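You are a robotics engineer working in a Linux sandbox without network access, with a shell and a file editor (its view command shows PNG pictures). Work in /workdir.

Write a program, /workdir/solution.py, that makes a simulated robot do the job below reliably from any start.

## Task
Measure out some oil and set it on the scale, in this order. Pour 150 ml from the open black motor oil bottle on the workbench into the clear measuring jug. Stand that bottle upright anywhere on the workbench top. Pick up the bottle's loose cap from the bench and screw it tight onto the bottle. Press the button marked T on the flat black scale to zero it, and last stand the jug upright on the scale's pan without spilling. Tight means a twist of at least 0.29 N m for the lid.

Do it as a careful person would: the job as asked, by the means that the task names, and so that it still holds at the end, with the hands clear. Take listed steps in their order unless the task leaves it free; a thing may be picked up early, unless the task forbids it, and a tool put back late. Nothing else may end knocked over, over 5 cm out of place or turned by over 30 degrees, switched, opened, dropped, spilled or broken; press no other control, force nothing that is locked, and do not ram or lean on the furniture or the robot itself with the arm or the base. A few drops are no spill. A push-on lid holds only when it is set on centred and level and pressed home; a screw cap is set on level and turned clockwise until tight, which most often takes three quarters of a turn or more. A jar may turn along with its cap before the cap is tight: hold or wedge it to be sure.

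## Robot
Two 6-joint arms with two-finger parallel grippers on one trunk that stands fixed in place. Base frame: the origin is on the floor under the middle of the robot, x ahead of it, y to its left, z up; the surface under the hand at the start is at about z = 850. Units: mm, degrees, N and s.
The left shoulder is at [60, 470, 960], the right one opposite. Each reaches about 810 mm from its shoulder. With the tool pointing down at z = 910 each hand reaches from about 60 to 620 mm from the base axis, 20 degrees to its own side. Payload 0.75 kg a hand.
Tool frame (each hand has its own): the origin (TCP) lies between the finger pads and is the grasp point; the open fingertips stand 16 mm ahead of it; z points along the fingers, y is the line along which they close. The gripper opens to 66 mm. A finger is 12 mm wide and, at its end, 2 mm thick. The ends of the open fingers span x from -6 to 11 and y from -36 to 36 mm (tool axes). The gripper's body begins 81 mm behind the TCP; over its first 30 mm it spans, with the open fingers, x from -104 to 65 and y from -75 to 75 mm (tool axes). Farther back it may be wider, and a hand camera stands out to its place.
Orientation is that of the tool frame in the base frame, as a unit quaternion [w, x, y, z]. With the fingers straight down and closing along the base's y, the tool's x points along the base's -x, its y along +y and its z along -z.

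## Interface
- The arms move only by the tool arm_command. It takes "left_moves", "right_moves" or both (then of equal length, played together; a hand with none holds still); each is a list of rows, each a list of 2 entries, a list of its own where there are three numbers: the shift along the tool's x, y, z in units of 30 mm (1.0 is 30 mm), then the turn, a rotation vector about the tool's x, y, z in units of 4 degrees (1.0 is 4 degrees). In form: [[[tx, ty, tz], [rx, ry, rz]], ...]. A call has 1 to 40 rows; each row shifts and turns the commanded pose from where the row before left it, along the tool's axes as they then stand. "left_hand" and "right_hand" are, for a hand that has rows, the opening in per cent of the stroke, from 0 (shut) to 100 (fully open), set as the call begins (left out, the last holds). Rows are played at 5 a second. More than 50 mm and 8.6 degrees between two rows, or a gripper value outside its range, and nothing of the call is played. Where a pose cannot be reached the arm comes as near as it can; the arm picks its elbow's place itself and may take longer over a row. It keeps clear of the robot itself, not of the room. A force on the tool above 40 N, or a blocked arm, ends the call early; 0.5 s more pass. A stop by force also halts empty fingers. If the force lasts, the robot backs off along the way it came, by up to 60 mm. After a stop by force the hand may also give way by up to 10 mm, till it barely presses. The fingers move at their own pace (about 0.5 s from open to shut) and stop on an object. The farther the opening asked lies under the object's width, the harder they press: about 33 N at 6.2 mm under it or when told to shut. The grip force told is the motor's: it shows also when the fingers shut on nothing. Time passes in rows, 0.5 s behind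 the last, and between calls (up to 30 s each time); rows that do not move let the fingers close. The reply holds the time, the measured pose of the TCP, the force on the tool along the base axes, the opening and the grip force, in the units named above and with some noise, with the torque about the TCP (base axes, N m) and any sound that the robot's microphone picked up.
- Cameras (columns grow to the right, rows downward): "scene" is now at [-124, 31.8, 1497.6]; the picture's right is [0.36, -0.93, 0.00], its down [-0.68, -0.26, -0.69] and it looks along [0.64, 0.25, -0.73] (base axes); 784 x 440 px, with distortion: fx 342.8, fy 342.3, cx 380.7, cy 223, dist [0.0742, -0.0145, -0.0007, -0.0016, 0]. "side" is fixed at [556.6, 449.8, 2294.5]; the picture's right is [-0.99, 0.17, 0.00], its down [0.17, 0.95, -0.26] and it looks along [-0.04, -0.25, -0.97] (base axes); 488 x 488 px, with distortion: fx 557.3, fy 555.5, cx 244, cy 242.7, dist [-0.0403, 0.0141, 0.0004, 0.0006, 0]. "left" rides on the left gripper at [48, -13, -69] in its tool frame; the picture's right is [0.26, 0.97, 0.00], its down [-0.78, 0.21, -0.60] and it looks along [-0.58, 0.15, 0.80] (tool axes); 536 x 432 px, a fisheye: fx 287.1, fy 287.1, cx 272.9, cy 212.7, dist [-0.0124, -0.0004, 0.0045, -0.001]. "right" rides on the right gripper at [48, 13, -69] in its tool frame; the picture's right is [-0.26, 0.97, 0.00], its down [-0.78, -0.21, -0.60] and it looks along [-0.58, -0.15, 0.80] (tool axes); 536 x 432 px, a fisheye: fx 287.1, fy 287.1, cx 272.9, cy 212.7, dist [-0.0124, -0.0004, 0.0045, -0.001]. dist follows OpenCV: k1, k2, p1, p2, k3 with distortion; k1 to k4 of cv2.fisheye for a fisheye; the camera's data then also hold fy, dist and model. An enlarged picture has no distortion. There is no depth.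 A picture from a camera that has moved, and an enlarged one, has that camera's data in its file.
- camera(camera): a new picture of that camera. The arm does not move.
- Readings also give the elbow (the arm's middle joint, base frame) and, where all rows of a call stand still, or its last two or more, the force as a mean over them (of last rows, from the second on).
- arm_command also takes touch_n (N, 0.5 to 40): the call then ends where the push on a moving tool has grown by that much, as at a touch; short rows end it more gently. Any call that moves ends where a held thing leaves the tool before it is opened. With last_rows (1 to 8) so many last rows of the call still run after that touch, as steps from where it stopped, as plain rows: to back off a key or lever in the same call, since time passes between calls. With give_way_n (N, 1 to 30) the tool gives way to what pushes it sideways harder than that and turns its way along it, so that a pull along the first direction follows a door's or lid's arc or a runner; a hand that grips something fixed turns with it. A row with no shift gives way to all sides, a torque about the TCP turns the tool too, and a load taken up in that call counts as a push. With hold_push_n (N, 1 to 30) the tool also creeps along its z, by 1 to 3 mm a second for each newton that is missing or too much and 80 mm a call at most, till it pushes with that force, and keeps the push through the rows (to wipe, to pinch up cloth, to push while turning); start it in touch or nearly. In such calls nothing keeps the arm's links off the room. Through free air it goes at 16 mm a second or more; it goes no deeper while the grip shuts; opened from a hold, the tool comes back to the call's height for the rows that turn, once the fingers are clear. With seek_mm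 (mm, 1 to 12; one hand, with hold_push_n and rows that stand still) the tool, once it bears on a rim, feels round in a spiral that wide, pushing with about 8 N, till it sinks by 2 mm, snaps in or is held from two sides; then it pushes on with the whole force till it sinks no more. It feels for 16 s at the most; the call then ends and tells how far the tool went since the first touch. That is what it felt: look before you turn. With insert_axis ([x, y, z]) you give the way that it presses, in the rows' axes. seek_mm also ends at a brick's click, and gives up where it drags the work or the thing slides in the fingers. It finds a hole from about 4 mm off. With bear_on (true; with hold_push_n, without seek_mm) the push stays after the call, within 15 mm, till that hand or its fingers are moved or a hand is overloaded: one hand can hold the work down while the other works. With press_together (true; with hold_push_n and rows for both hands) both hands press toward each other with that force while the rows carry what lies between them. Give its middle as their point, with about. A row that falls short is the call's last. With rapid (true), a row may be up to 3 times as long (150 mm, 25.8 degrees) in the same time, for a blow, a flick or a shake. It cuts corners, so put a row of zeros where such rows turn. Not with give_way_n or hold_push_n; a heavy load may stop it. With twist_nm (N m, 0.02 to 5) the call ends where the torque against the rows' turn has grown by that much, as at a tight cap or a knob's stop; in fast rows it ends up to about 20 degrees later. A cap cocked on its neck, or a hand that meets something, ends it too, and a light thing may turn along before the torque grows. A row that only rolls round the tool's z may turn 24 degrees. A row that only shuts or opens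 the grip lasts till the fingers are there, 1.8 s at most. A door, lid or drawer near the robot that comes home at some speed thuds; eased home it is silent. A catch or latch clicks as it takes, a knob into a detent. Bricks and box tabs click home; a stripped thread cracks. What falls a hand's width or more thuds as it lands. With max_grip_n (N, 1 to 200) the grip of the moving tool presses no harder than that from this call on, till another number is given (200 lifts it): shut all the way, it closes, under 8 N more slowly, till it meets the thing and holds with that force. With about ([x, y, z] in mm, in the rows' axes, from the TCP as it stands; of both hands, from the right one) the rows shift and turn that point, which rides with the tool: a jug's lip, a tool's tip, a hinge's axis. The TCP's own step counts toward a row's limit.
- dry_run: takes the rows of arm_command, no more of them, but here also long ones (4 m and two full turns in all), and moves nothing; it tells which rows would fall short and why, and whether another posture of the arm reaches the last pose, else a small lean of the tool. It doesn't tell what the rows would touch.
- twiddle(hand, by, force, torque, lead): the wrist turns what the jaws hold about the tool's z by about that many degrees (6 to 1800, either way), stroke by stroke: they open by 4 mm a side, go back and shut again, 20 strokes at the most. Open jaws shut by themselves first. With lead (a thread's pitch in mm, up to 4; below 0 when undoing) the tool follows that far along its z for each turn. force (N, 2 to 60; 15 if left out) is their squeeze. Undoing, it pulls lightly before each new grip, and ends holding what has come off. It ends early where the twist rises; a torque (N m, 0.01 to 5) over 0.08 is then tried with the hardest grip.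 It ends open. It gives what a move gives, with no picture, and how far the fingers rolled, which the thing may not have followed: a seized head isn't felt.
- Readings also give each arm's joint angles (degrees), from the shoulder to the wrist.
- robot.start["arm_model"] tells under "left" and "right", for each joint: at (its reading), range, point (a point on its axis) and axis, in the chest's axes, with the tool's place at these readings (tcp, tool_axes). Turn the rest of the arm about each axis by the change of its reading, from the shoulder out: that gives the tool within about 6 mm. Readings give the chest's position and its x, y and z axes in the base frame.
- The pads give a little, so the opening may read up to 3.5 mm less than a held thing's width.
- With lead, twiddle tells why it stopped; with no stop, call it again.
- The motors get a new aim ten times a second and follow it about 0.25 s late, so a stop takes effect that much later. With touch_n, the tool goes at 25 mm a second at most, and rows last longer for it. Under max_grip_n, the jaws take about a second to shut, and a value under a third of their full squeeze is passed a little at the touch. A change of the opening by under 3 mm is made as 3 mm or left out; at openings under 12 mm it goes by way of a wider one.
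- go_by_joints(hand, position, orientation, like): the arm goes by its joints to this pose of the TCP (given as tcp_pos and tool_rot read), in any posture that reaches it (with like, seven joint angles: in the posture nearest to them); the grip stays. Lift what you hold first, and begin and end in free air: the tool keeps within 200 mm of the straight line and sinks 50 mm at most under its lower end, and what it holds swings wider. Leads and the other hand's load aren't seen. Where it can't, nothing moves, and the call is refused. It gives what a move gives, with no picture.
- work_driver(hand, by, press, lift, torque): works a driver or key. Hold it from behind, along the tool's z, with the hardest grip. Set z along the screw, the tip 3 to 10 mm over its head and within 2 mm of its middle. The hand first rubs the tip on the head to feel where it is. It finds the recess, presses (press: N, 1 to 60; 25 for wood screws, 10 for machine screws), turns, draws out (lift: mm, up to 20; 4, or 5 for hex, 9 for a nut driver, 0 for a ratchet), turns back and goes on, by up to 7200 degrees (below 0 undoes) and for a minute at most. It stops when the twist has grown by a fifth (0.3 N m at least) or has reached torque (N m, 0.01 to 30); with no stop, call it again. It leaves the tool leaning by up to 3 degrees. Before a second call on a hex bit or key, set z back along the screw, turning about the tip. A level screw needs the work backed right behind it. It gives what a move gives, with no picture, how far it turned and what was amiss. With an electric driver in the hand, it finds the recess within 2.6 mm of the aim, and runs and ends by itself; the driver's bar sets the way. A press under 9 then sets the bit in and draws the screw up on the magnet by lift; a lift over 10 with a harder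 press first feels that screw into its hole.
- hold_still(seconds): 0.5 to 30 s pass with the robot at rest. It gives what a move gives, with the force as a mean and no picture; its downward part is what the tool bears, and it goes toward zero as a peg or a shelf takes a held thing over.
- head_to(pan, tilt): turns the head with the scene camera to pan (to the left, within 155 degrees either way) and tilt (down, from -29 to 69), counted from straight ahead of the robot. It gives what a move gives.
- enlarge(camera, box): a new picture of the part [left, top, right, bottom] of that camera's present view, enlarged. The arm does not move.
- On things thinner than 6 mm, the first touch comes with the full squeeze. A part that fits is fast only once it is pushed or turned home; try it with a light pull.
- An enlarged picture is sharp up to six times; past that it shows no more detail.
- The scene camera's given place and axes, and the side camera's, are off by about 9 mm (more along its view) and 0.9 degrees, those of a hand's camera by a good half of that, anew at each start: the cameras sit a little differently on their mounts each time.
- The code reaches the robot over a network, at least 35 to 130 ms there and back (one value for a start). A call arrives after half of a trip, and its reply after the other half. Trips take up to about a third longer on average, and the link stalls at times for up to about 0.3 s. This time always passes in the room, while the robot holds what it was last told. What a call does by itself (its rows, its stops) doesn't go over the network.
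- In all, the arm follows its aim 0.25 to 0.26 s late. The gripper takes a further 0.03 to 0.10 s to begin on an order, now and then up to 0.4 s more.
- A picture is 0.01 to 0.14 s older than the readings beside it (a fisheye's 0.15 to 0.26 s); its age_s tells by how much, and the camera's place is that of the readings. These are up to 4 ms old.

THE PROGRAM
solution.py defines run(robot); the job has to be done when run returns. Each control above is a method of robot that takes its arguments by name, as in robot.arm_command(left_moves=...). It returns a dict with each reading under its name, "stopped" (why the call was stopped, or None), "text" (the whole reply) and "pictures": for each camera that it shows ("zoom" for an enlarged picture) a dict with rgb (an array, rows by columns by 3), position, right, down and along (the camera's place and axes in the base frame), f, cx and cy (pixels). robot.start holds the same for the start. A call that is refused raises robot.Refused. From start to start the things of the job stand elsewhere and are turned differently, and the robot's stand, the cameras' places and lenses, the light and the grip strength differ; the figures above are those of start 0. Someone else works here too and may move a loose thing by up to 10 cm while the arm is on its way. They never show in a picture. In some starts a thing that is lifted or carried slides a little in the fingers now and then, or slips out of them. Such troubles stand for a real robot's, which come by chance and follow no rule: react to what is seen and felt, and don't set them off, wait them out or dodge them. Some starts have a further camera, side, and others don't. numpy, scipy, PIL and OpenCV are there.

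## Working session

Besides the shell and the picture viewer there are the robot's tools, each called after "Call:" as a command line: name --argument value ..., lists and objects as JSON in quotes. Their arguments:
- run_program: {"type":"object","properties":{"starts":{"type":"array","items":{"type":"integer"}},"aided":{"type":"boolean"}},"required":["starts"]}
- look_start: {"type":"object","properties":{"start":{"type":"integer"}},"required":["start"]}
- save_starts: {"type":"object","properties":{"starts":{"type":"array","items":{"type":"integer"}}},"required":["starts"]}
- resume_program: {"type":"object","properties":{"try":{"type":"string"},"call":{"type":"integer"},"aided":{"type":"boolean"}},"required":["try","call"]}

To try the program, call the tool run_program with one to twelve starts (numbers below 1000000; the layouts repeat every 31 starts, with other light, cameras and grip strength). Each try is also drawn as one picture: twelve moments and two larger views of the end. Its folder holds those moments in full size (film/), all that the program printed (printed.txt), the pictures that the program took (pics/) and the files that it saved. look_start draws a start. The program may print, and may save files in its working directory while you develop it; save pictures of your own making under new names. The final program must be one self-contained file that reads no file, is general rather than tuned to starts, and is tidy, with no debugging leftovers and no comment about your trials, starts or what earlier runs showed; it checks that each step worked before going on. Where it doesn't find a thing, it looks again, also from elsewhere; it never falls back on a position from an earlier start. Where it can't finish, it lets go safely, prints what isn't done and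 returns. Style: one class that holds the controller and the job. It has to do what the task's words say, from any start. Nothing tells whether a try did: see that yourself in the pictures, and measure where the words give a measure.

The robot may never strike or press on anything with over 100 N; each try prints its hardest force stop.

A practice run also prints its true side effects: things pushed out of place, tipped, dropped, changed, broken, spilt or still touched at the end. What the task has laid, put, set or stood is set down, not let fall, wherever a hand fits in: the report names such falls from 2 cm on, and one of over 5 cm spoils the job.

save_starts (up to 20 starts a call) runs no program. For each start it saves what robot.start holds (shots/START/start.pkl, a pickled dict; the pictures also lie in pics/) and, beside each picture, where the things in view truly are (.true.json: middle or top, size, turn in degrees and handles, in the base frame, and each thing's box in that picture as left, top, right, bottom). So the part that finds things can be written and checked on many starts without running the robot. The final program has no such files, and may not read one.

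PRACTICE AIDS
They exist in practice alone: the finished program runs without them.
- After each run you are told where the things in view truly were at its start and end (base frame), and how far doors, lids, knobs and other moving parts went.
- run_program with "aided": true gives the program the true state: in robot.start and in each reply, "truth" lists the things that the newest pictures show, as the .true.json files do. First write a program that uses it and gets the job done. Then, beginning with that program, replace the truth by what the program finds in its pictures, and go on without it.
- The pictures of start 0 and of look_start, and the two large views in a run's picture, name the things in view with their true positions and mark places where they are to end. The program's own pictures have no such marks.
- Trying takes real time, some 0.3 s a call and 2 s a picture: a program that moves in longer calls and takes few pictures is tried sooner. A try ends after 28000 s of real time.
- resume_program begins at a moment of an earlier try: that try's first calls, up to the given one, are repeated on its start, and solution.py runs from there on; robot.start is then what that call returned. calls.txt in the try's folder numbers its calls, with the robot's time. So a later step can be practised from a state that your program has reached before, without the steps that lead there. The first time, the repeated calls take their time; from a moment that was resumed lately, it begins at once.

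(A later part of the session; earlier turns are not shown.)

```bash
cd /workdir && wc -l src/*.py && cat src/10_head.py src/20_geom.py src/30_fit.py
```

```text
   23 src/10_head.py
  374 src/20_geom.py
  190 src/30_fit.py
  186 src/40_things.py
   37 src/45_oil.py
  289 src/50_control.py
  108 src/55_world.py
  236 src/57_plan.py
  218 src/60_handling.py
  108 src/70_pour.py
  155 src/75_cap.py
   43 src/80_scale.py
   48 src/90_job.py
 2015 total
"""Pour 150 ml of oil into the jug, cap the bottle, zero the scale and stand the jug on it.

Units are mm, degrees, N and s, in the robot's base frame. The program first calibrates the head
camera, the hand cameras and the arms' joints against each other on the bench's paint. After that
it finds each thing by fitting its outline in enlarged pictures, and looks again before it grips.
"""
import contextlib
import functools
import itertools

import cv2
import numpy as np
from scipy.optimize import least_squares
from scipy.spatial.transform import Rotation

HANDS = ("left", "right")
JOINTS = [0, 1, 3, 4, 5, 6]
GIVE = np.array([0.35, 0.39, 0.28, 0.9, 0.75, 0.0])  # degrees that a joint yields to a N m
UP = np.array([0.0, 0.0, 1.0])
STILL = [[0.0, 0.0, 0.0], [0.0, 0.0, 0.0]]
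BENCH_Z = 850.0
OIL_ML, TRAILING_ML = 150.0, 5.0  # the measure, and what still runs in after tipping back
TWIST_NM = 0.46  # as read from the motors, with room for their friction and noise


# ---------------------------------------------------------------- geometry

def unit(v):
    v = np.asarray(v, float)
    return v / (np.linalg.norm(v, axis=-1, keepdims=True) + 1e-12)


def wrap(angle):
    return (angle + 180.0) % 360.0 - 180.0


def bearing(v):
    return float(np.degrees(np.arctan2(v[1], v[0])))


def level(heading):
    """The level unit vector with this heading."""
    a = np.radians(heading)
    return np.stack([np.cos(a), np.sin(a), np.zeros_like(a)], -1)


def at_height(point, z):
    return np.array([point[0], point[1], z], float)


def turn(vector):
    """The rotation matrix of a rotation vector in degrees."""
    return cv2.Rodrigues(np.radians(np.asarray(vector, float)))[0]


def turn_vector(matrix):
    return np.degrees(Rotation.from_matrix(matrix).as_rotvec())


def tool_axes(heading, lean=0.0, roll=0.0):
    """Tool axes: fingers down, leaned toward the heading (90 is level), then rolled."""
    return turn([0, 0, heading]) @ turn([0, 180 - lean, 0]) @ turn([0, 0, roll])


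def placed(pose, points):
    """Base-frame points of points that are given in a pose's own axes."""
    return pose[0] + points @ pose[1].T


def local(pose, points):
    return (points - pose[0]) @ pose[1]


def compose(pose, inner):
    return placed(pose, inner[0]), pose[1] @ inner[1]


def relative(pose, other):
    return local(pose, other[0]), pose[1].T @ other[1]


def nudged(pose, change):
    """The pose after a shift and a turn along its own axes."""
    return compose(pose, (change[:3], turn(change[3:])))


def raised(pose, height):
    return pose[0] + UP * height, pose[1]


def inverse(pose):
    return -pose[0] @ pose[1], pose[1].T


def heading_of(pose):
    return bearing(pose[1][:, 0])


def tilt_of(pose):
    return float(np.degrees(np.arccos(np.clip(pose[1][2, 2], -1, 1))))


def standing(place, yaw=0.0, z=BENCH_Z):
    return at_height(place, z), turn([0, 0, yaw])


def either_way(pose):
    """A standing thing's pose, and the same turned half round."""
    return [pose, standing(pose[0], heading_of(pose) + 180)]


def blend(a, b, share):
    """The pose that lies this share of the way from pose a to pose b."""
    return a[0] + (b[0] - a[0]) * share, a[1] @ turn(turn_vector(a[1].T @ b[1]) * share)


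def gap(a, b):
    """Distance and angle between two poses."""
    return np.linalg.norm(b[0] - a[0]), np.linalg.norm(turn_vector(a[1].T @ b[1]))


# ---------------------------------------------------------------- cameras

def camera_of(picture):
    u, _, v = np.linalg.svd(np.array([picture[k] for k in ("right", "down", "along")], float).T)
    return {"p": np.array(picture["position"], float), "R": u @ v, "rgb": picture["rgb"],
            "f": np.array([picture["f"], picture.get("fy", picture["f"])], float),
            "c": np.array([picture["cx"], picture["cy"]], float),
            "fisheye": picture.get("model") == "fisheye", "dist": picture.get("dist")}


def shifted(cam, change):
    """The camera after a shift and a turn along the base axes."""
    return dict(cam, p=cam["p"] + change[:3], R=turn(change[3:6]) @ cam["R"])


def to_pixels(cam, d):
    k = cam["dist"]
    if cam["fisheye"]:
        r = np.hypot(d[..., 0], d[..., 1]) + 1e-12
        t = np.arctan2(r, d[..., 2])
        m = d[..., :2] * (t * np.polyval([k[3], k[2], k[1], k[0], 1], t * t) / r)[..., None]
    else:
        m = d[..., :2] / np.maximum(d[..., 2:], 1e-3)
        if k is not None:
            x, y = m[..., 0], m[..., 1]
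            r2 = np.minimum(x * x + y * y, 3.5)
            g = np.polyval([k[4], k[1], k[0], 1], r2)
            m = np.stack([x * g + 2 * k[2] * x * y + k[3] * (r2 + 2 * x * x),
                          y * g + k[2] * (r2 + 2 * y * y) + 2 * k[3] * x * y], -1)
    return m * cam["f"] + cam["c"]


def project(cam, points):
    return to_pixels(cam, (np.asarray(points, float) - cam["p"]) @ cam["R"])


def rays(cam, pixels):
    """The lines of sight of pixels, as unit vectors in the base frame."""
    pixels = np.asarray(pixels, float)
    m = (pixels - cam["c"]) / cam["f"]
    if cam["fisheye"]:
        k = cam["dist"]
        r = t = np.linalg.norm(m, axis=-1, keepdims=True) + 1e-12
        for _ in range(6):
            t = r / np.polyval([k[3], k[2], k[1], k[0], 1], t * t)
        d = np.concatenate([m * np.sin(t) / r, np.cos(t)], -1)
    else:
        d = np.concatenate([m, np.ones_like(m[..., :1])], -1)
        for _ in range(0 if cam["dist"] is None else 12):
            d[..., :2] += 0.85 * (pixels - to_pixels(cam, d)) / cam["f"]
    return unit(d) @ cam["R"].T


def meet_level(origin, directions, z):
    return origin + directions * ((z - origin[2]) / directions[..., 2])[..., None]


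def on_level(cam, pixels, z):
    return meet_level(cam["p"], rays(cam, pixels), z)


def in_view(cam, pixels, margin=2):
    rows, columns = cam["rgb"].shape[:2]
    u, v = pixels[..., 0], pixels[..., 1]
    return (u > margin) & (u < columns - 1 - margin) & (v > margin) & (v < rows - 1 - margin)


def blur(image, sigma):
    return cv2.GaussianBlur(np.asarray(image, np.float32), (0, 0), sigma)


def disc(size):
    return cv2.getStructuringElement(cv2.MORPH_ELLIPSE, (size, size))


def level_grid(x_range, y_range, z, step=1.0):
    """Points of a level plane, laid out as seen from above with x up and y to the left."""
    xs = np.arange(x_range[1], x_range[0], -step)
    ys = np.arange(y_range[1], y_range[0], -step)
    return np.stack([*np.meshgrid(xs, ys, indexing="ij"), np.full((len(xs), len(ys)), z)], -1)


def grid_points(grid, cells):
    """The points of a level grid at (column, row) cells."""
    cells = np.asarray(cells, float)
    return (grid[0, 0] + cells[..., :1] * (grid[0, 1] - grid[0, 0])
            + cells[..., 1:] * (grid[1, 0] - grid[0, 0]))


def drape(cams, grid):
    """What the cameras show at a grid of points, and where any of them shows something."""
    image = np.zeros(grid.shape, np.float32)
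    seen = np.zeros(grid.shape[:2], bool)
    for cam in cams:
        uv = project(cam, grid).astype(np.float32)
        inside = in_view(cam, uv) & ((grid - cam["p"]) @ cam["R"][:, 2] > 0)
        part = cv2.remap(cam["rgb"].astype(np.float32), uv[..., 0], uv[..., 1], cv2.INTER_LINEAR)
        both = inside & seen
        if both.sum() > 500:
            part *= image[both].mean(0) / part[both].mean(0)
        image[inside & ~seen] = part[inside & ~seen]
        seen |= inside
    return image, seen


# ---------------------------------------------------------------- arm kinematics

def arm_of(start, hand):
    """Link lengths, joint senses and ranges of one arm, from the robot's own model."""
    model = start["arm_model"][hand]
    points = np.array(model["point"], float) + start["chest position"]
    shoulder, elbow, wrist = points[1], points[3], points[5]
    sense = float(np.sign(model["axis"][0][2]))
    upper = elbow - shoulder
    ahead = level(sense * model["at"][0])
    return {"shoulder": shoulder, "upper": np.linalg.norm(upper),
            "fore": np.linalg.norm(wrist - elbow),
            "tool": np.linalg.norm(np.array(model["tcp"]) + start["chest position"] - wrist),
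            "crank": np.degrees(np.arctan2(upper @ ahead, upper[2])) - model["at"][1],
            "sense": np.array([sense, 1, 1, sense, 1, sense]),
            "range": np.array(model["range"], float)[JOINTS]}


def arm_chain(arm, joints):
    """Elbow, wrist, TCP and tool axes at these joint angles."""
    q = joints * arm["sense"]
    base = turn([0, 0, q[0]])
    elbow = arm["shoulder"] + (base @ turn([0, q[1] + arm["crank"], 0]))[:, 2] * arm["upper"]
    fore = base @ turn([0, q[1] + q[2] - 90, 0])
    wrist = elbow + fore[:, 0] * arm["fore"]
    axes = fore @ turn([q[3], 0, 0]) @ turn([0, q[4], 0]) @ turn([q[5], 0, 0]) @ turn([0, 90, 0])
    return elbow, wrist, wrist + axes[:, 2] * arm["tool"], axes


def arm_joints(arm, pose, like=None):
    """The joint angles for a pose, with the wrist posture nearest to like; None if too far."""
    reach = pose[0] - pose[1][:, 2] * arm["tool"] - arm["shoulder"]
    span, a, b = np.linalg.norm(reach), arm["upper"], arm["fore"]
    if not 60 < span < a + b - 1:
        return None
    rise = np.degrees(np.arctan2(reach[2], np.hypot(reach[0], reach[1])))
    upper = rise + np.degrees(np.arccos((a * a + span * span - b * b) / (2 * a * span)))
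    fore = rise - np.degrees(np.arccos((b * b + span * span - a * a) / (2 * b * span)))
    shoulder = 90 - upper - arm["crank"]
    m = (turn([0, 0, bearing(reach)]) @ turn([0, -fore, 0])).T @ pose[1] @ turn([0, -90, 0])
    twist, bend, roll = np.degrees([np.arctan2(m[1, 0], -m[2, 0]),
                                    np.arccos(np.clip(m[0, 0], -1, 1)),
                                    np.arctan2(m[0, 1], m[0, 2])])
    first = [bearing(reach), shoulder, 90 - fore - shoulder]
    options = [np.array(first + wrist) * arm["sense"]
               for wrist in ([twist, bend, roll], [wrap(twist + 180), -bend, wrap(roll + 180)])]
    return min(options, key=lambda q: abs(q[3] - (0 if like is None else like[3])))


def joint_torques(arm, joints, force, moment):
    """The N m that a force at the wrist and a moment come to at each joint."""
    wrist, axes = arm_chain(arm, joints)[1::2]
    moves = [arm_chain(arm, joints + step)[1::2] for step in 0.01 * np.eye(6)]
    return np.array([np.dot(force, moved - wrist) / 1000
                     + np.dot(moment, np.radians(turn_vector(turned @ axes.T)))
                     for moved, turned in moves]) / np.radians(0.01)


def joint_friction(arm, joints):
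    """The N m that each joint needs to slide; the shoulder's grows with its load."""
    elbow, wrist, tcp, _ = arm_chain(arm, joints)
    lever = np.linalg.norm((0.6 * elbow + 0.55 * wrist + 0.45 * tcp - 1.6 * arm["shoulder"])[:2])
    return np.array([0.22, 0.75 + 0.0033 * lever, 1.55, 0.07, 0.32, 0.01])


def arm_foot(arm, errors):
    """The true pose of the arm's foot, as a shift and a turn of the base frame."""
    rotation = turn([errors[9], errors[10], 0])
    return arm["shoulder"] + errors[6:9] - rotation @ arm["shoulder"], rotation


def corrected(arm, joints, errors, pose):
    """Where a pose that rides on the tool truly is, given where it is read."""
    read = arm_chain(arm, joints)[2:]
    true = compose(arm_foot(arm, errors), arm_chain(arm, joints + errors[:6])[2:])
    return compose(true, relative(read, pose))


def hand_camera(arm, joints, errors, cam):
    """A hand camera with the errors of the arm and of its mount taken out."""
    axes = arm_chain(arm, joints)[3]
    mounted = cam["p"] + axes @ errors[11:14], turn(axes @ errors[14:17]) @ cam["R"]
    p, rotation = corrected(arm, joints, errors, mounted)
    return dict(cam, p=p, R=rotation)


# ---------------------------------------------------------------- matching the bench's paint

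def blueness(image):
    return np.log(image[..., 2] + 8.0) - np.log(image[..., 0] + 8.0)


def paint_pattern(image, seen):
    """The chips and scratches of the blue paint, evened out, and where the paint is."""
    blue = blueness(blur(image, 1.0))
    typical = np.percentile(blue[seen], 85) if seen.any() else 1.0
    paint = ((blue > max(0.3 * typical, 0.08)) & seen).astype(np.uint8)
    paint = cv2.morphologyEx(paint, cv2.MORPH_OPEN, disc(5))
    paint = cv2.morphologyEx(paint, cv2.MORPH_CLOSE, disc(21)) & seen.astype(np.uint8)
    paint = cv2.erode(paint, disc(7)).astype(np.float32)
    red = np.log(image[..., 0] + 8.0) * paint
    detail = paint * (blur(red, 1.5) / (blur(paint, 1.5) + 1e-3)
                      - blur(red, 6) / (blur(paint, 6) + 1e-3))
    spread = np.sqrt(blur(detail ** 2, 15) / (blur(paint, 15) + 1e-3)) + 0.004
    return np.clip(detail / spread, -2, 3.5), paint


def peak_offset(before, at, after):
    return 0.5 * (before - after) / (before - 2 * at + after - 1e-9)


def match_patches(chart, pattern, paint, search, half=24):
    """Rows of (column, row) in the pattern and (column, row) of the same patch in the chart."""
    found = []
    padded = cv2.copyMakeBorder(chart, search, search, search, search, cv2.BORDER_CONSTANT)
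    size = 2 * half + 1
    energy = np.sqrt(np.maximum(cv2.boxFilter(padded ** 2, -1, (size, size)), 0.5)) * size
    for r in range(half, chart.shape[0] - half, half):
        for c in range(half, chart.shape[1] - half, half):
            window = np.s_[r - half:r + half + 1, c - half:c + half + 1]
            if paint[window].mean() < 0.7:
                continue
            area = padded[r - half:r + half + 1 + 2 * search, c - half:c + half + 1 + 2 * search]
            score = cv2.matchTemplate(area, pattern[window], cv2.TM_CCORR)
            score /= np.linalg.norm(pattern[window]) + 1e-6
            score /= energy[r:r + 2 * search + 1, c:c + 2 * search + 1]
            i, j = np.unravel_index(score.argmax(), score.shape)
            if score[i, j] > 0.35 and 0 < min(i, j) and max(i, j) < 2 * search:
                found.append([c, r, c + j - search + peak_offset(*score[i, j - 1:j + 2]),
                              r + i - search + peak_offset(*score[i - 1:i + 2, j])])
    return np.array(found).reshape(-1, 4)


def bench_misfit(cam, sights, targets):
    return (meet_level(cam["p"], sights @ cam["R"].T, BENCH_Z) - targets)[:, :2].ravel()


def register(cam, grid, chart):
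    """Match a hand picture to the chart: sights in the camera's axes and their bench points."""
    change = np.zeros(6)
    for search, slack in ((60, 12.0), (12, 2.0), (5, 0.7)):
        moved = shifted(cam, change)
        pairs = match_patches(chart, *paint_pattern(*drape([moved], grid)), search)
        if len(pairs) < 10:
            return None
        moves = pairs[:, 2:] - pairs[:, :2]
        apart = np.linalg.norm(pairs[:, None, :2] - pairs[None, :, :2], axis=-1)
        agree = np.linalg.norm(moves[:, None] - moves[None], axis=-1) < 3 + 0.1 * apart
        pairs = pairs[agree[(agree & (apart < 150)).sum(1).argmax()]]
        sights = unit(grid_points(grid, pairs[:, :2]) - moved["p"]) @ moved["R"]
        targets = grid_points(grid, pairs[:, 2:])
        for scale in (slack, slack / 3):
            fit = least_squares(lambda x: np.r_[bench_misfit(shifted(cam, x), sights, targets),
                                                x / [25, 25, 25, 8, 8, 8]],
                                change, loss="cauchy", f_scale=max(scale, 0.7), max_nfev=25)
            change = fit.x
    good = np.linalg.norm(fit.fun[:-6].reshape(-1, 2), axis=1) < 1.5
    if good.sum() < 15 or good.mean() < 0.6:
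        return None
    keep = np.flatnonzero(good)
    keep = keep[np.linspace(0, len(keep) - 1, min(len(keep), 60)).astype(int)]
    return sights[keep], targets[keep]


def match_weights(cam, sights, targets):
    """Weights of one picture's matches, which share a little play in the arm's pose."""
    play = np.diag([0.25, 0.25, 0.25, 0.04, 0.04, 0.04])
    base = bench_misfit(cam, sights, targets)
    shared = np.array([bench_misfit(shifted(cam, x), sights, targets) - base for x in play]).T
    values, vectors = np.linalg.eigh(shared @ shared.T + 0.4 ** 2 * np.eye(len(base)))
    return (vectors / np.sqrt(values)).T


# ---------------------------------------------------------------- fitting outlines

def mesh_edges(grid):
    """Convex edges of a mesh of rings: middles, vectors and the normals of the two faces."""
    after = np.roll(grid, -1, 1)
    normals = unit(np.cross(after[:-1] - grid[1:], after[1:] - grid[:-1]))
    centres = (grid[:-1] + grid[1:] + after[:-1] + after[1:]) / 4
    kinds = [(grid[:-1], grid[1:], np.roll(normals, 1, 1), normals,
              centres - np.roll(centres, 1, 1)),
             (grid[1:-1], after[1:-1], normals[:-1], normals[1:], centres[1:] - centres[:-1])]
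    edges = [np.stack([(a + b) / 2, b - a, n, m], -2)[((m - n) * step).sum(-1) > 1e-6]
             for a, b, n, m, step in kinds]
    return np.concatenate(edges)


def finer(table, step):
    """A table of rows that begin with a radius and a height, filled in to this spacing."""
    table = np.array(table, float)
    parts = [np.linspace(a, b, int(np.hypot(*(b - a)[:2]) / step) + 1, endpoint=False)
             for a, b in zip(table[:-1], table[1:])]
    return np.concatenate(parts + [table[-1:]])


def rounded(table, count=72, step=3.0):
    """Rings from rows of half length, height, half width and corner radius, from the bottom up."""
    around = level(np.r_[0, np.arange(0.5, 360), 360])
    rings = []
    for length, z, width, corner in finer(table, step):
        ring = np.sign(around.round(9)) * [length - corner, width - corner, 0] + corner * around
        way = np.r_[0, np.cumsum(np.linalg.norm(np.diff(ring, axis=0), axis=1))]
        marks = np.linspace(0, way[-1], count, endpoint=False)
        rings.append(np.stack([np.interp(marks, way, v) for v in ring.T], -1) + z * UP)
    return np.array(rings)


def lathe(profile, count=72, step=3.0):
    """The rings of a round thing with this profile of radii and heights."""
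    return rounded([(r, z, r, r) for r, z in profile], count, step)


def outline(edges, eye):
    """Points, outward normals and lengths of the line where a mesh turns away from the eye."""
    sight = unit(eye - edges[:, 0])
    a, b = (edges[:, 2] * sight).sum(1), (edges[:, 3] * sight).sum(1)
    on = a * b < 0
    edges, sight = edges[on], sight[on]
    normals = unit(np.abs(b[on, None]) * edges[:, 2] + np.abs(a[on, None]) * edges[:, 3])
    lengths = np.abs((np.cross(normals, sight) * edges[:, 1]).sum(1))
    keep = lengths > 0.2
    return edges[keep, 0], normals[keep], lengths[keep]


def sample(image, uv):
    uv = np.asarray(uv, np.float32)
    flat = uv.reshape(-1, uv.shape[-2], 2)
    values = cv2.remap(image, flat[..., 0], flat[..., 1], cv2.INTER_LINEAR,
                       borderMode=cv2.BORDER_REPLICATE)
    return values.reshape(uv.shape[:-1] + image.shape[2:])


def seen_outline(cam, edges, pose):
    """The outline within a picture: own points, pixels, normals, pixels a mm and lengths."""
    points, normals, lengths = outline(edges, local(pose, cam["p"]))
    uv = project(cam, placed(pose, points))
    along = np.cross(normals, unit(points - local(pose, cam["p"])))
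    tangents = project(cam, placed(pose, points + 0.1 * along)) - uv
    outward = project(cam, placed(pose, points + 0.1 * normals)) - uv
    across = unit(tangents[:, ::-1] * [1, -1])
    scale = (across * outward).sum(1) * 10
    inside = in_view(cam, uv, 4)
    return [v[inside] for v in (points, uv, across * np.sign(scale)[:, None], np.abs(scale),
                                lengths)]


def hidden(cam, points):
    """Which points lie behind the camera's blockers."""
    blockers = cam.get("blockers", np.empty((0, 3))) - cam["p"]
    sights = points - cam["p"]
    depths = unit(sights) @ blockers.T
    return (((blockers ** 2).sum(1) - depths ** 2 < 11 ** 2)
            & (depths < np.linalg.norm(sights, axis=1)[:, None] - 8)).any(1)


def find_edges(image, uv, across, reach, strength):
    """How many pixels outward the best edge lies from each point, and how strong it is."""
    steps = np.linspace(-1, 1, 2 * int(np.max(reach, initial=2)) + 9)
    offsets = steps * (np.reshape(reach, (-1, 1)) + 1.5)
    spots = uv[:, None] + offsets[..., None] * across[:, None]
    sideways = across[:, None, ::-1] * [1, -1]
    rise = sum(sample(image, spots + side + across[:, None])
               - sample(image, spots + side - across[:, None])
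               for side in (-1.5 * sideways, 0, 1.5 * sideways)) / 3
    power = strength(rise)
    peaks = (power[:, 1:-1] >= power[:, :-2]) & (power[:, 1:-1] > power[:, 2:])
    rated = power[:, 1:-1] * peaks * np.exp(-1.2 * steps[1:-1] ** 2)
    rows, best = np.arange(len(uv)), rated.argmax(1) + 1
    fine = peak_offset(power[rows, best - 1], power[rows, best], power[rows, best + 1])
    shift = offsets[rows, best] + np.clip(fine, -1, 1) * (offsets[:, 1] - offsets[:, 0])
    return shift, power[rows, best] * (rated.max(1, initial=0) > 0)


def edge_directions(image, faint):
    """Each pixel's edge direction at twice its angle, with a length that nears 1 on clear edges."""
    du, dv = (cv2.Sobel(image, cv2.CV_32F, *order, scale=0.25).reshape(*image.shape[:2], -1)
              for order in ((1, 0), (0, 1)))
    field = np.stack([(du * du - dv * dv).sum(-1), (2 * du * dv).sum(-1)], -1)
    return field / ((du * du + dv * dv).sum(-1) + faint ** 2)[..., None]


def doubled(across):
    u, v = across.T
    return np.c_[u * u - v * v, 2 * u * v]


def agreement(cam, thing, field, pose):
    """How well a thing's outline lies along the edges of a picture; 1 is enough."""
    points, uv, across, _, lengths = seen_outline(cam, thing["edges"], pose)
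    if len(uv) < 8:
        return 0.0
    shown = lengths * ~hidden(cam, placed(pose, points))
    along = (sample(field, uv) * doubled(across)).sum(1)
    return float(along @ shown / max(shown.sum(), lengths.sum() / 2) / 0.38)


def snap_outline(cam, thing, image, pose, spread, reaches):
    """Draw a thing's outline onto the nearest edges; also gives the share of it that meets one."""
    spread, change = np.array(spread, float), np.zeros(6)
    free = np.flatnonzero(spread > 0)
    for reach in reaches:
        now = nudged(pose, change)
        points, uv, across, scale, lengths = seen_outline(cam, thing["edges"], now)
        if len(uv) < 8:
            return pose, 0.0
        shift, power = find_edges(image, uv, across, reach * scale, thing["strength"])
        moves = [project(cam, placed(nudged(pose, change + 0.1 * step), points)) - uv
                 for step in np.eye(6)[free]]
        slopes, misses = 10 * (np.array(moves) * across).sum(-1).T / scale[:, None], shift / scale
        shown = lengths * ~hidden(cam, placed(now, points))
        trust, step = shown * np.clip(power, 0, 1), np.zeros(len(free))
        for width in reach * np.array([1.0, 0.6, 0.4, 0.3, 0.25, 0.25]):
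            w = trust / (1 + ((misses - slopes @ step) / width) ** 2) ** 2 / 2
            step = np.linalg.solve((slopes.T * w) @ slopes + np.diag(spread[free] ** -2),
                                   (slopes.T * w) @ misses - change[free] / spread[free] ** 2)
        change[free] += step
    met = trust @ (np.abs(misses - slopes @ step) < 0.7)
    return nudged(pose, change), met / max(shown.sum(), lengths.sum() / 2)


def fit_outline(cam, thing, guesses, spread, reaches=(6, 4, 2, 1.2)):
    """A thing's best pose in a picture from these guesses, and how well it fits; 1 is enough."""
    image = thing["image"](cam["rgb"])
    field = blur(edge_directions(image, thing["faint"]), 0.6)
    poses, shares = zip(*[snap_outline(cam, thing, image, guess, spread, reaches)
                          for guess in guesses])
    fits = np.array([agreement(cam, thing, field, pose) for pose in poses])
    merits = fits / 5 + shares
    best = np.argmax(merits > merits.max() - 0.02)
    return poses[best], float(fits[best])


def search(cam, thing, x_range, y_range, step, count, z=BENCH_Z):
    """The best separate standing poses in an area, by how their outlines lie along edges."""
    grid = level_grid(x_range, y_range, z, step)
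    field = edge_directions(thing["image"](cam["rgb"]), thing["faint"])
    per_mm = cam["f"][0] / np.linalg.norm(grid.mean((0, 1)) - cam["p"])
    field = blur(field, max(0.4 * step * per_mm, 0.6))
    found = []
    for rows in np.array_split(grid, 1 + int(np.ptp(x_range) / 110), 0):
        for block in np.array_split(rows, 1 + int(np.ptp(y_range) / 110), 1):
            spots = block.reshape(-1, 3)
            middle = spots.mean(0)
            for yaw in np.arange(0, thing["period"], 2 * step):
                pose = standing(middle, yaw, z)
                points, uv, across, _, lengths = seen_outline(cam, thing["edges"], pose)
                if len(uv) < 20:
                    continue
                way = np.cumsum(lengths)
                pick = np.searchsorted(way, np.linspace(0, 0.999, 150) * way[-1])
                points, uv = placed(pose, points[pick]), uv[pick]
                slopes = np.array([project(cam, points + axis) - uv for axis in np.eye(3)[:2]])
                values = sample(field, uv + np.tensordot((spots - middle)[:, :2], slopes, 1))
                scores = values.reshape(len(spots), -1) @ doubled(across[pick]).ravel()
                found.append((scores.max(), spots[scores.argmax()], yaw))
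    best = []
    for _, spot, yaw in sorted(found, key=lambda entry: -entry[0]):
        if len(best) < count and all(np.linalg.norm(spot - other[0]) > 30 for other in best):
            best.append(standing(spot, yaw, z))
    return best
```

```bash
cd /workdir && cat src/40_things.py src/45_oil.py
```

```text
# ---------------------------------------------------------------- the things

def redness(rgb):
    rgb = blur(rgb, 0.8)
    return ((rgb[..., 0] - rgb[..., 1:].max(-1)) / (rgb.max(-1) + 25))[..., None]


def log_colours(rgb):
    return blur(np.log(rgb + 20.0), 0.8)


def contrast(full):
    return lambda rise: np.linalg.norm(rise, axis=-1) / full


def jug_edges():
    """A tapered beaker with its spout toward -x and a flat hook of a handle toward +x."""
    wall = lathe([(0.1, 0), (48, 0), (48.8, 1.5), (JUG_RADIUS, JUG_HEIGHT),
                  (JUG_RADIUS - 1.5, JUG_HEIGHT), (JUG_RADIUS - 1.7, JUG_HEIGHT - 3)], 96)
    angles = np.arange(96) * 360 / 96
    spout = np.clip(1 - np.abs(angles - 180) / 36, 0, 1) ** 1.6
    rise = np.clip((wall[..., 2] - 107) / (JUG_HEIGHT - 107), 0, 1) ** 2
    wall += 14.3 * (spout * rise)[..., None] * level(angles)
    path = np.insert(finer([(57, 133), (80, 132), (90, 125), (93, 112), (92, 70), (89, 34)], 3),
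                     1, 0, axis=1)
    normals = np.cross([0, 1, 0], unit(np.gradient(path, axis=0)))
    around = level(np.arange(16) * 22.5)
    handle = path[:, None] + 4.5 * around[:, :1] * normals[:, None] + 11 * around * [0, 1, 0]
    floor = lathe([(46.5, 1.5), (47, 2.5), (0.1, 2.5)], 96, 50)
    return np.concatenate([mesh_edges(part) for part in (wall, handle, floor)])


def scale_edges():
    """The rims of a flat slab, of its display and of its button, which lie toward -x."""
    def rim(length, width, corner, z, count):
        return rounded([(length - 4, z - 0.5, width - 4, 0.1), (length, z, width, corner),
                        (0.1, z, 0.1, 0.1)], count, 200)

    parts = (rim(110, 85, 20, PAN_Z, 240), rim(12, 30, 0.5, PAN_Z, 64) + DISPLAY * [1, 1, 0],
             rim(9, 9, 9, BUTTON[2], 24) + BUTTON * [1, 1, 0])
    return np.concatenate([mesh_edges(part) for part in parts])


def lit_display(shades):
    """Whether a scale is much brighter at its display than around it."""
    spots = DISPLAY + level_grid((-9, 9), (-27, 27), 0, 3.0)
    return np.median(shades(spots)) > 1.6 * np.median(shades(spots + [32, 0, 0]))


def black_body(shades):
    """Whether a bottle is much darker below its shoulder than the bench round its foot."""
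    around = level(np.arange(0, 360, 5))[None]
    body = around * [40, 12, 0] + UP * np.arange(120, 160, 5)[:, None, None]
    return np.percentile(shades(body), 30) < 0.8 * np.median(shades(around * [95, 70, 0]))


CAP_HEIGHT, CAP_TIGHT_Z = 22.0, 205.0
MOUTH_Z, MOUTH_RADIUS = 223.0, 16.6
JUG_HEIGHT, JUG_RADIUS = 145.0, 59.1
PAN_Z = 18.0
PAN, DISPLAY, BUTTON = np.array([[18, 0, PAN_Z], [-86, 0, PAN_Z], [-86, -55, PAN_Z + 3]])
THINGS = {
    "cap": {"edges": mesh_edges(lathe([(0.1, 0), (19.8, 0), (19.8, 1.5), (19.4, 2), (19.3, 20.3),
                                       (18, CAP_HEIGHT), (0.1, CAP_HEIGHT)], 48)),
            "image": redness, "strength": lambda rise: -rise[..., 0] / 0.12,
            "faint": 0.15, "period": 1},
    "bottle": {"edges": mesh_edges(rounded(
        [(0.1, 0, 0.1, 0.1), (53, 0, 24, 15), (56.5, 2, 27, 17), (58.1, 6, 28.5, 18.5),
         (58.1, 135, 28.5, 18.5), (57.7, 148, 27.8, 18.5), (54.3, 158, 26.8, 19.5),
         (43, 170, 23.7, 19.3), (30.3, 182, 22, 18), (19, 192, 18.8, 17), (16.5, 198, 16.5, 16.5),
         (16.6, 210, 16.6, 16.6), (16.2, 210, 16.2, 16.2), (16.2, 207, 16.2, 16.2)], 96)),
        "image": log_colours, "strength": contrast(0.12), "faint": 0.08, "period": 180,
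        "looks": black_body},
    "jug": {"edges": jug_edges(), "image": log_colours, "strength": contrast(0.06),
            "faint": 0.04, "period": 360},
    "scale": {"edges": scale_edges(), "image": log_colours, "strength": contrast(0.12),
              "faint": 0.08, "period": 360, "looks": lit_display}}
MOUTH = dict(THINGS["bottle"], edges=mesh_edges(lathe(
    [(16.7, 205), (16.7, 210), (16.3, 210), (16.3, 199), (22, 197)])))
GRIPS = {"cap": (62, (33, 43)), "bottle": (66, (28, 43)), "jug": (38, (0.3, 12))}  # open, shut
FLAT_SIDES = (52, 62)
SOLIDS = {"cap": [(-20, 20, 20, 0, 22, 20)],
          "bottle": [(-58.5, 58.5, 29, 0, 165, 15), (-45, 45, 25, 0, 182, 18),
                     (-30, 30, 22, 0, 194, 18), (-20, 20, 20, 0, 230, 20)],
          "jug": [(-60, 60, 60, 0, 145, 60), (-74, 0, 20, 110, 145, 15), (0, 101, 12, 25, 140, 3)],
          "scale": [(-110, 110, 85, 0, 21, 15)]}


def refit(name, cam, pose):
    """The pose of a standing thing close to a guess, and how well it fits; 1 is enough."""
    thing = THINGS[name]
    pose, fit = fit_outline(cam, thing, [pose], [8, 8, 0, 0, 0, 6 * (thing["period"] > 1)])
    shades = blur(cam["rgb"].max(-1), 1.0)
    if "looks" in thing and not thing["looks"](
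            lambda points: sample(shades, project(cam, placed(pose, points)))):
        fit /= 2
    return pose, fit


def locate(name, cam, guess, span=15.0):
    """Like refit, for a guess that is farther off and may be turned any way."""
    x, y, z = guess[0]
    found = search(cam, THINGS[name], (x - span, x + span), (y - span, y + span), 1.5, 1, z)
    return refit(name, cam, found[0]) if found else (guess, 0.0)


# ---------------------------------------------------------------- room to move

def box_points(low, high, step=14.0):
    """Points on the faces of a box."""
    axes = [np.linspace(a, b, int(np.ceil(abs(b - a) / step)) + 1) for a, b in zip(low, high)]
    points = np.stack(np.meshgrid(*axes), -1).reshape(-1, 3)
    return points[((points == low) | (points == high)).any(1)]


def hand_points(opening):
    """Points on the gripper's body and both fingers, in the tool's axes."""
    parts = [((-29, 6, -74), (31, 30, -45)), ((-19, 4, -45), (22, 24, -28)),
             ((-11, 2, -28), (15, 16, -8)), ((-6, 0, -8), (11, 6, 16))]
    finger = np.concatenate([box_points(*part) for part in parts]) + [0, opening / 2, 0]
    body = [((-22, -76, -101), (22, 76, -74)), ((-116, -24, -139), (-38, 24, -97)),
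            ((20, -30, -96), (65, 30, -69)), ((-42, -42, -235), (42, 42, -101))]
    return np.concatenate([finger, finger * [1, -1, 1]] + [box_points(*part) for part in body])


def solid_distance(pose, solid, points):
    """Distances to an upright block: its ends in x, half width, foot, top and corner radius."""
    start, end, width, foot, top, corner = solid
    d = (np.abs(local(pose, points) - [(start + end) / 2, 0, (foot + top) / 2])
         - [(end - start) / 2 - corner, width - corner, (top - foot) / 2])
    side = np.linalg.norm(np.maximum(d[:, :2], 0), axis=1) + np.minimum(d[:, :2].max(1), 0) - corner
    return (np.hypot(np.maximum(side, 0), np.maximum(d[:, 2], 0))
            + np.minimum(np.maximum(side, d[:, 2]), 0))


@functools.cache
def thing_points(name):
    """Points all over a thing, in its own axes."""
    points = THINGS[name]["edges"][:, 0]
    return points[np.unique((points / 12).round(), axis=0, return_index=True)[1]]


def pour_pose(way, tilt):
    """The bottle, rolled to its right by this tilt, on a way that ends with its lip over the jug."""
    jug, heading, lift = way
    axes = turn([0, 0, heading]) @ turn([tilt, 0, 0])
    heights = np.array([263, 261, 229, 188, 180]) + lift * np.array([1, 0.8, 0.45, 0.22, 0])
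    lip = (jug + level(heading + 90) * np.interp(tilt, [0, 30, 55], [180, 102, 24])
           + UP * np.interp(tilt, [0, 30, 55, 80, 100], heights))
    return lip - axes @ [0, -MOUTH_RADIUS, MOUTH_Z], axes


SIDE_GRASP = np.array([-5.0, 0.0, 110.0]), tool_axes(0, 90)
HOLD_GRASP = np.array([-22.0, 0.0, 120.0]), tool_axes(0, 90)
HOLD_LOOK = np.array([-75.0, 0.0, 245.0]), HOLD_GRASP[1]
FINGERTIP = np.array([2.5, 0.0, 16.0])
SAFE_Z, HOVER, LIFT = BENCH_Z + 295, 52.0, 28.0
OPEN_HAND = hand_points(66)
HAND_WITH_BOTTLE = np.concatenate([OPEN_HAND, local(SIDE_GRASP, thing_points("bottle"))])


def neck_grasps(radial):
    """Grips on the bottle's neck, for an arm that comes along this heading in the bottle's axes."""
    return [(UP * (216 - 0.04 * lean), tool_axes(radial + aside, lean))
            for lean in (0, 15, 30, 45) for aside in (0, -30, 30, -60, 60)]


def cap_grasps(radial, leans=(0,)):
    return [(UP * (2 + level(lean) @ [16, 11, 0]), tool_axes(radial + aside, lean))
            for lean in leans for aside in sorted(range(-160, 161, 20), key=abs)]


def rim_grasps(radial):
    """Pinches on the jug's wall, well away from its handle and its spout."""
    grasps = []
    for lean, aside, side in itertools.product((0, 20, 32, 42),
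                                               (0, 20, -20, 40, -40, 60, -60, 90, -90), (1, -1)):
        around = radial + aside + 90 * side
        if 32 < abs(wrap(around)) < 135:
            depth = 22 - 0.0035 * lean ** 2
            axes = turn(4 * level(around + 90)) @ tool_axes(radial + aside, lean)
            grasps.append((level(around) * (JUG_RADIUS - 0.8 - 0.07 * (depth + lean))
                           + level(radial + aside) * 0.25 * lean + UP * (JUG_HEIGHT - depth), axes))
    return grasps


# ---------------------------------------------------------------- the oil in the jug

JUG_FLOOR, JUG_BORE, JUG_FLARE = 4.5, 47.1, 0.0718


def yellowness(cam, points):
    colour = np.log(sample(cam["rgb"].astype(np.float32), project(cam, points)) + 8.0)
    return (colour[..., 0] + colour[..., 1]) / 2 - colour[..., 2]


def jug_tints(cam, jug):
    """How yellow the jug's floor is, and its far wall at each tenth of a mm of height."""
    floor = jug + UP * JUG_FLOOR + (level(np.arange(0, 360, 6))
                                    * 42 * np.sqrt(np.linspace(0.02, 1, 20))[:, None, None])
    heights = np.arange(0, 60, 0.1)[:, None, None]
    wall = (jug + UP * heights + (JUG_BORE + JUG_FLARE * heights)
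            * level(bearing(jug - cam["p"]) + np.arange(-50, 50)))
    return yellowness(cam, floor), yellowness(cam, wall)


def jug_volume(height):
    """The ml that the jug holds up to this height over its foot."""
    top, bottom = JUG_BORE + JUG_FLARE * height, JUG_BORE + JUG_FLARE * JUG_FLOOR
    return np.pi * (top ** 3 - bottom ** 3) / (3000 * JUG_FLARE)


def oil_volume(tints, empty):
    """The ml in the jug, by how far up its far wall it is yellower than when it was empty."""
    puddle = 20.0 * float(np.mean(tints[0] - empty[0] > 0.1))
    profile = np.sort(tints[1] - empty[1], axis=1)[:, 20:80].mean(1)
    means = np.convolve(profile, np.ones(20) / 20, "valid")
    edge = np.argmax(means[:-20] - 1.3 * means[20:])
    if puddle < 4 or means[edge] < 0.035:
        return puddle
    return max(float(jug_volume(0.1 * (edge + 19.5))), puddle)
```

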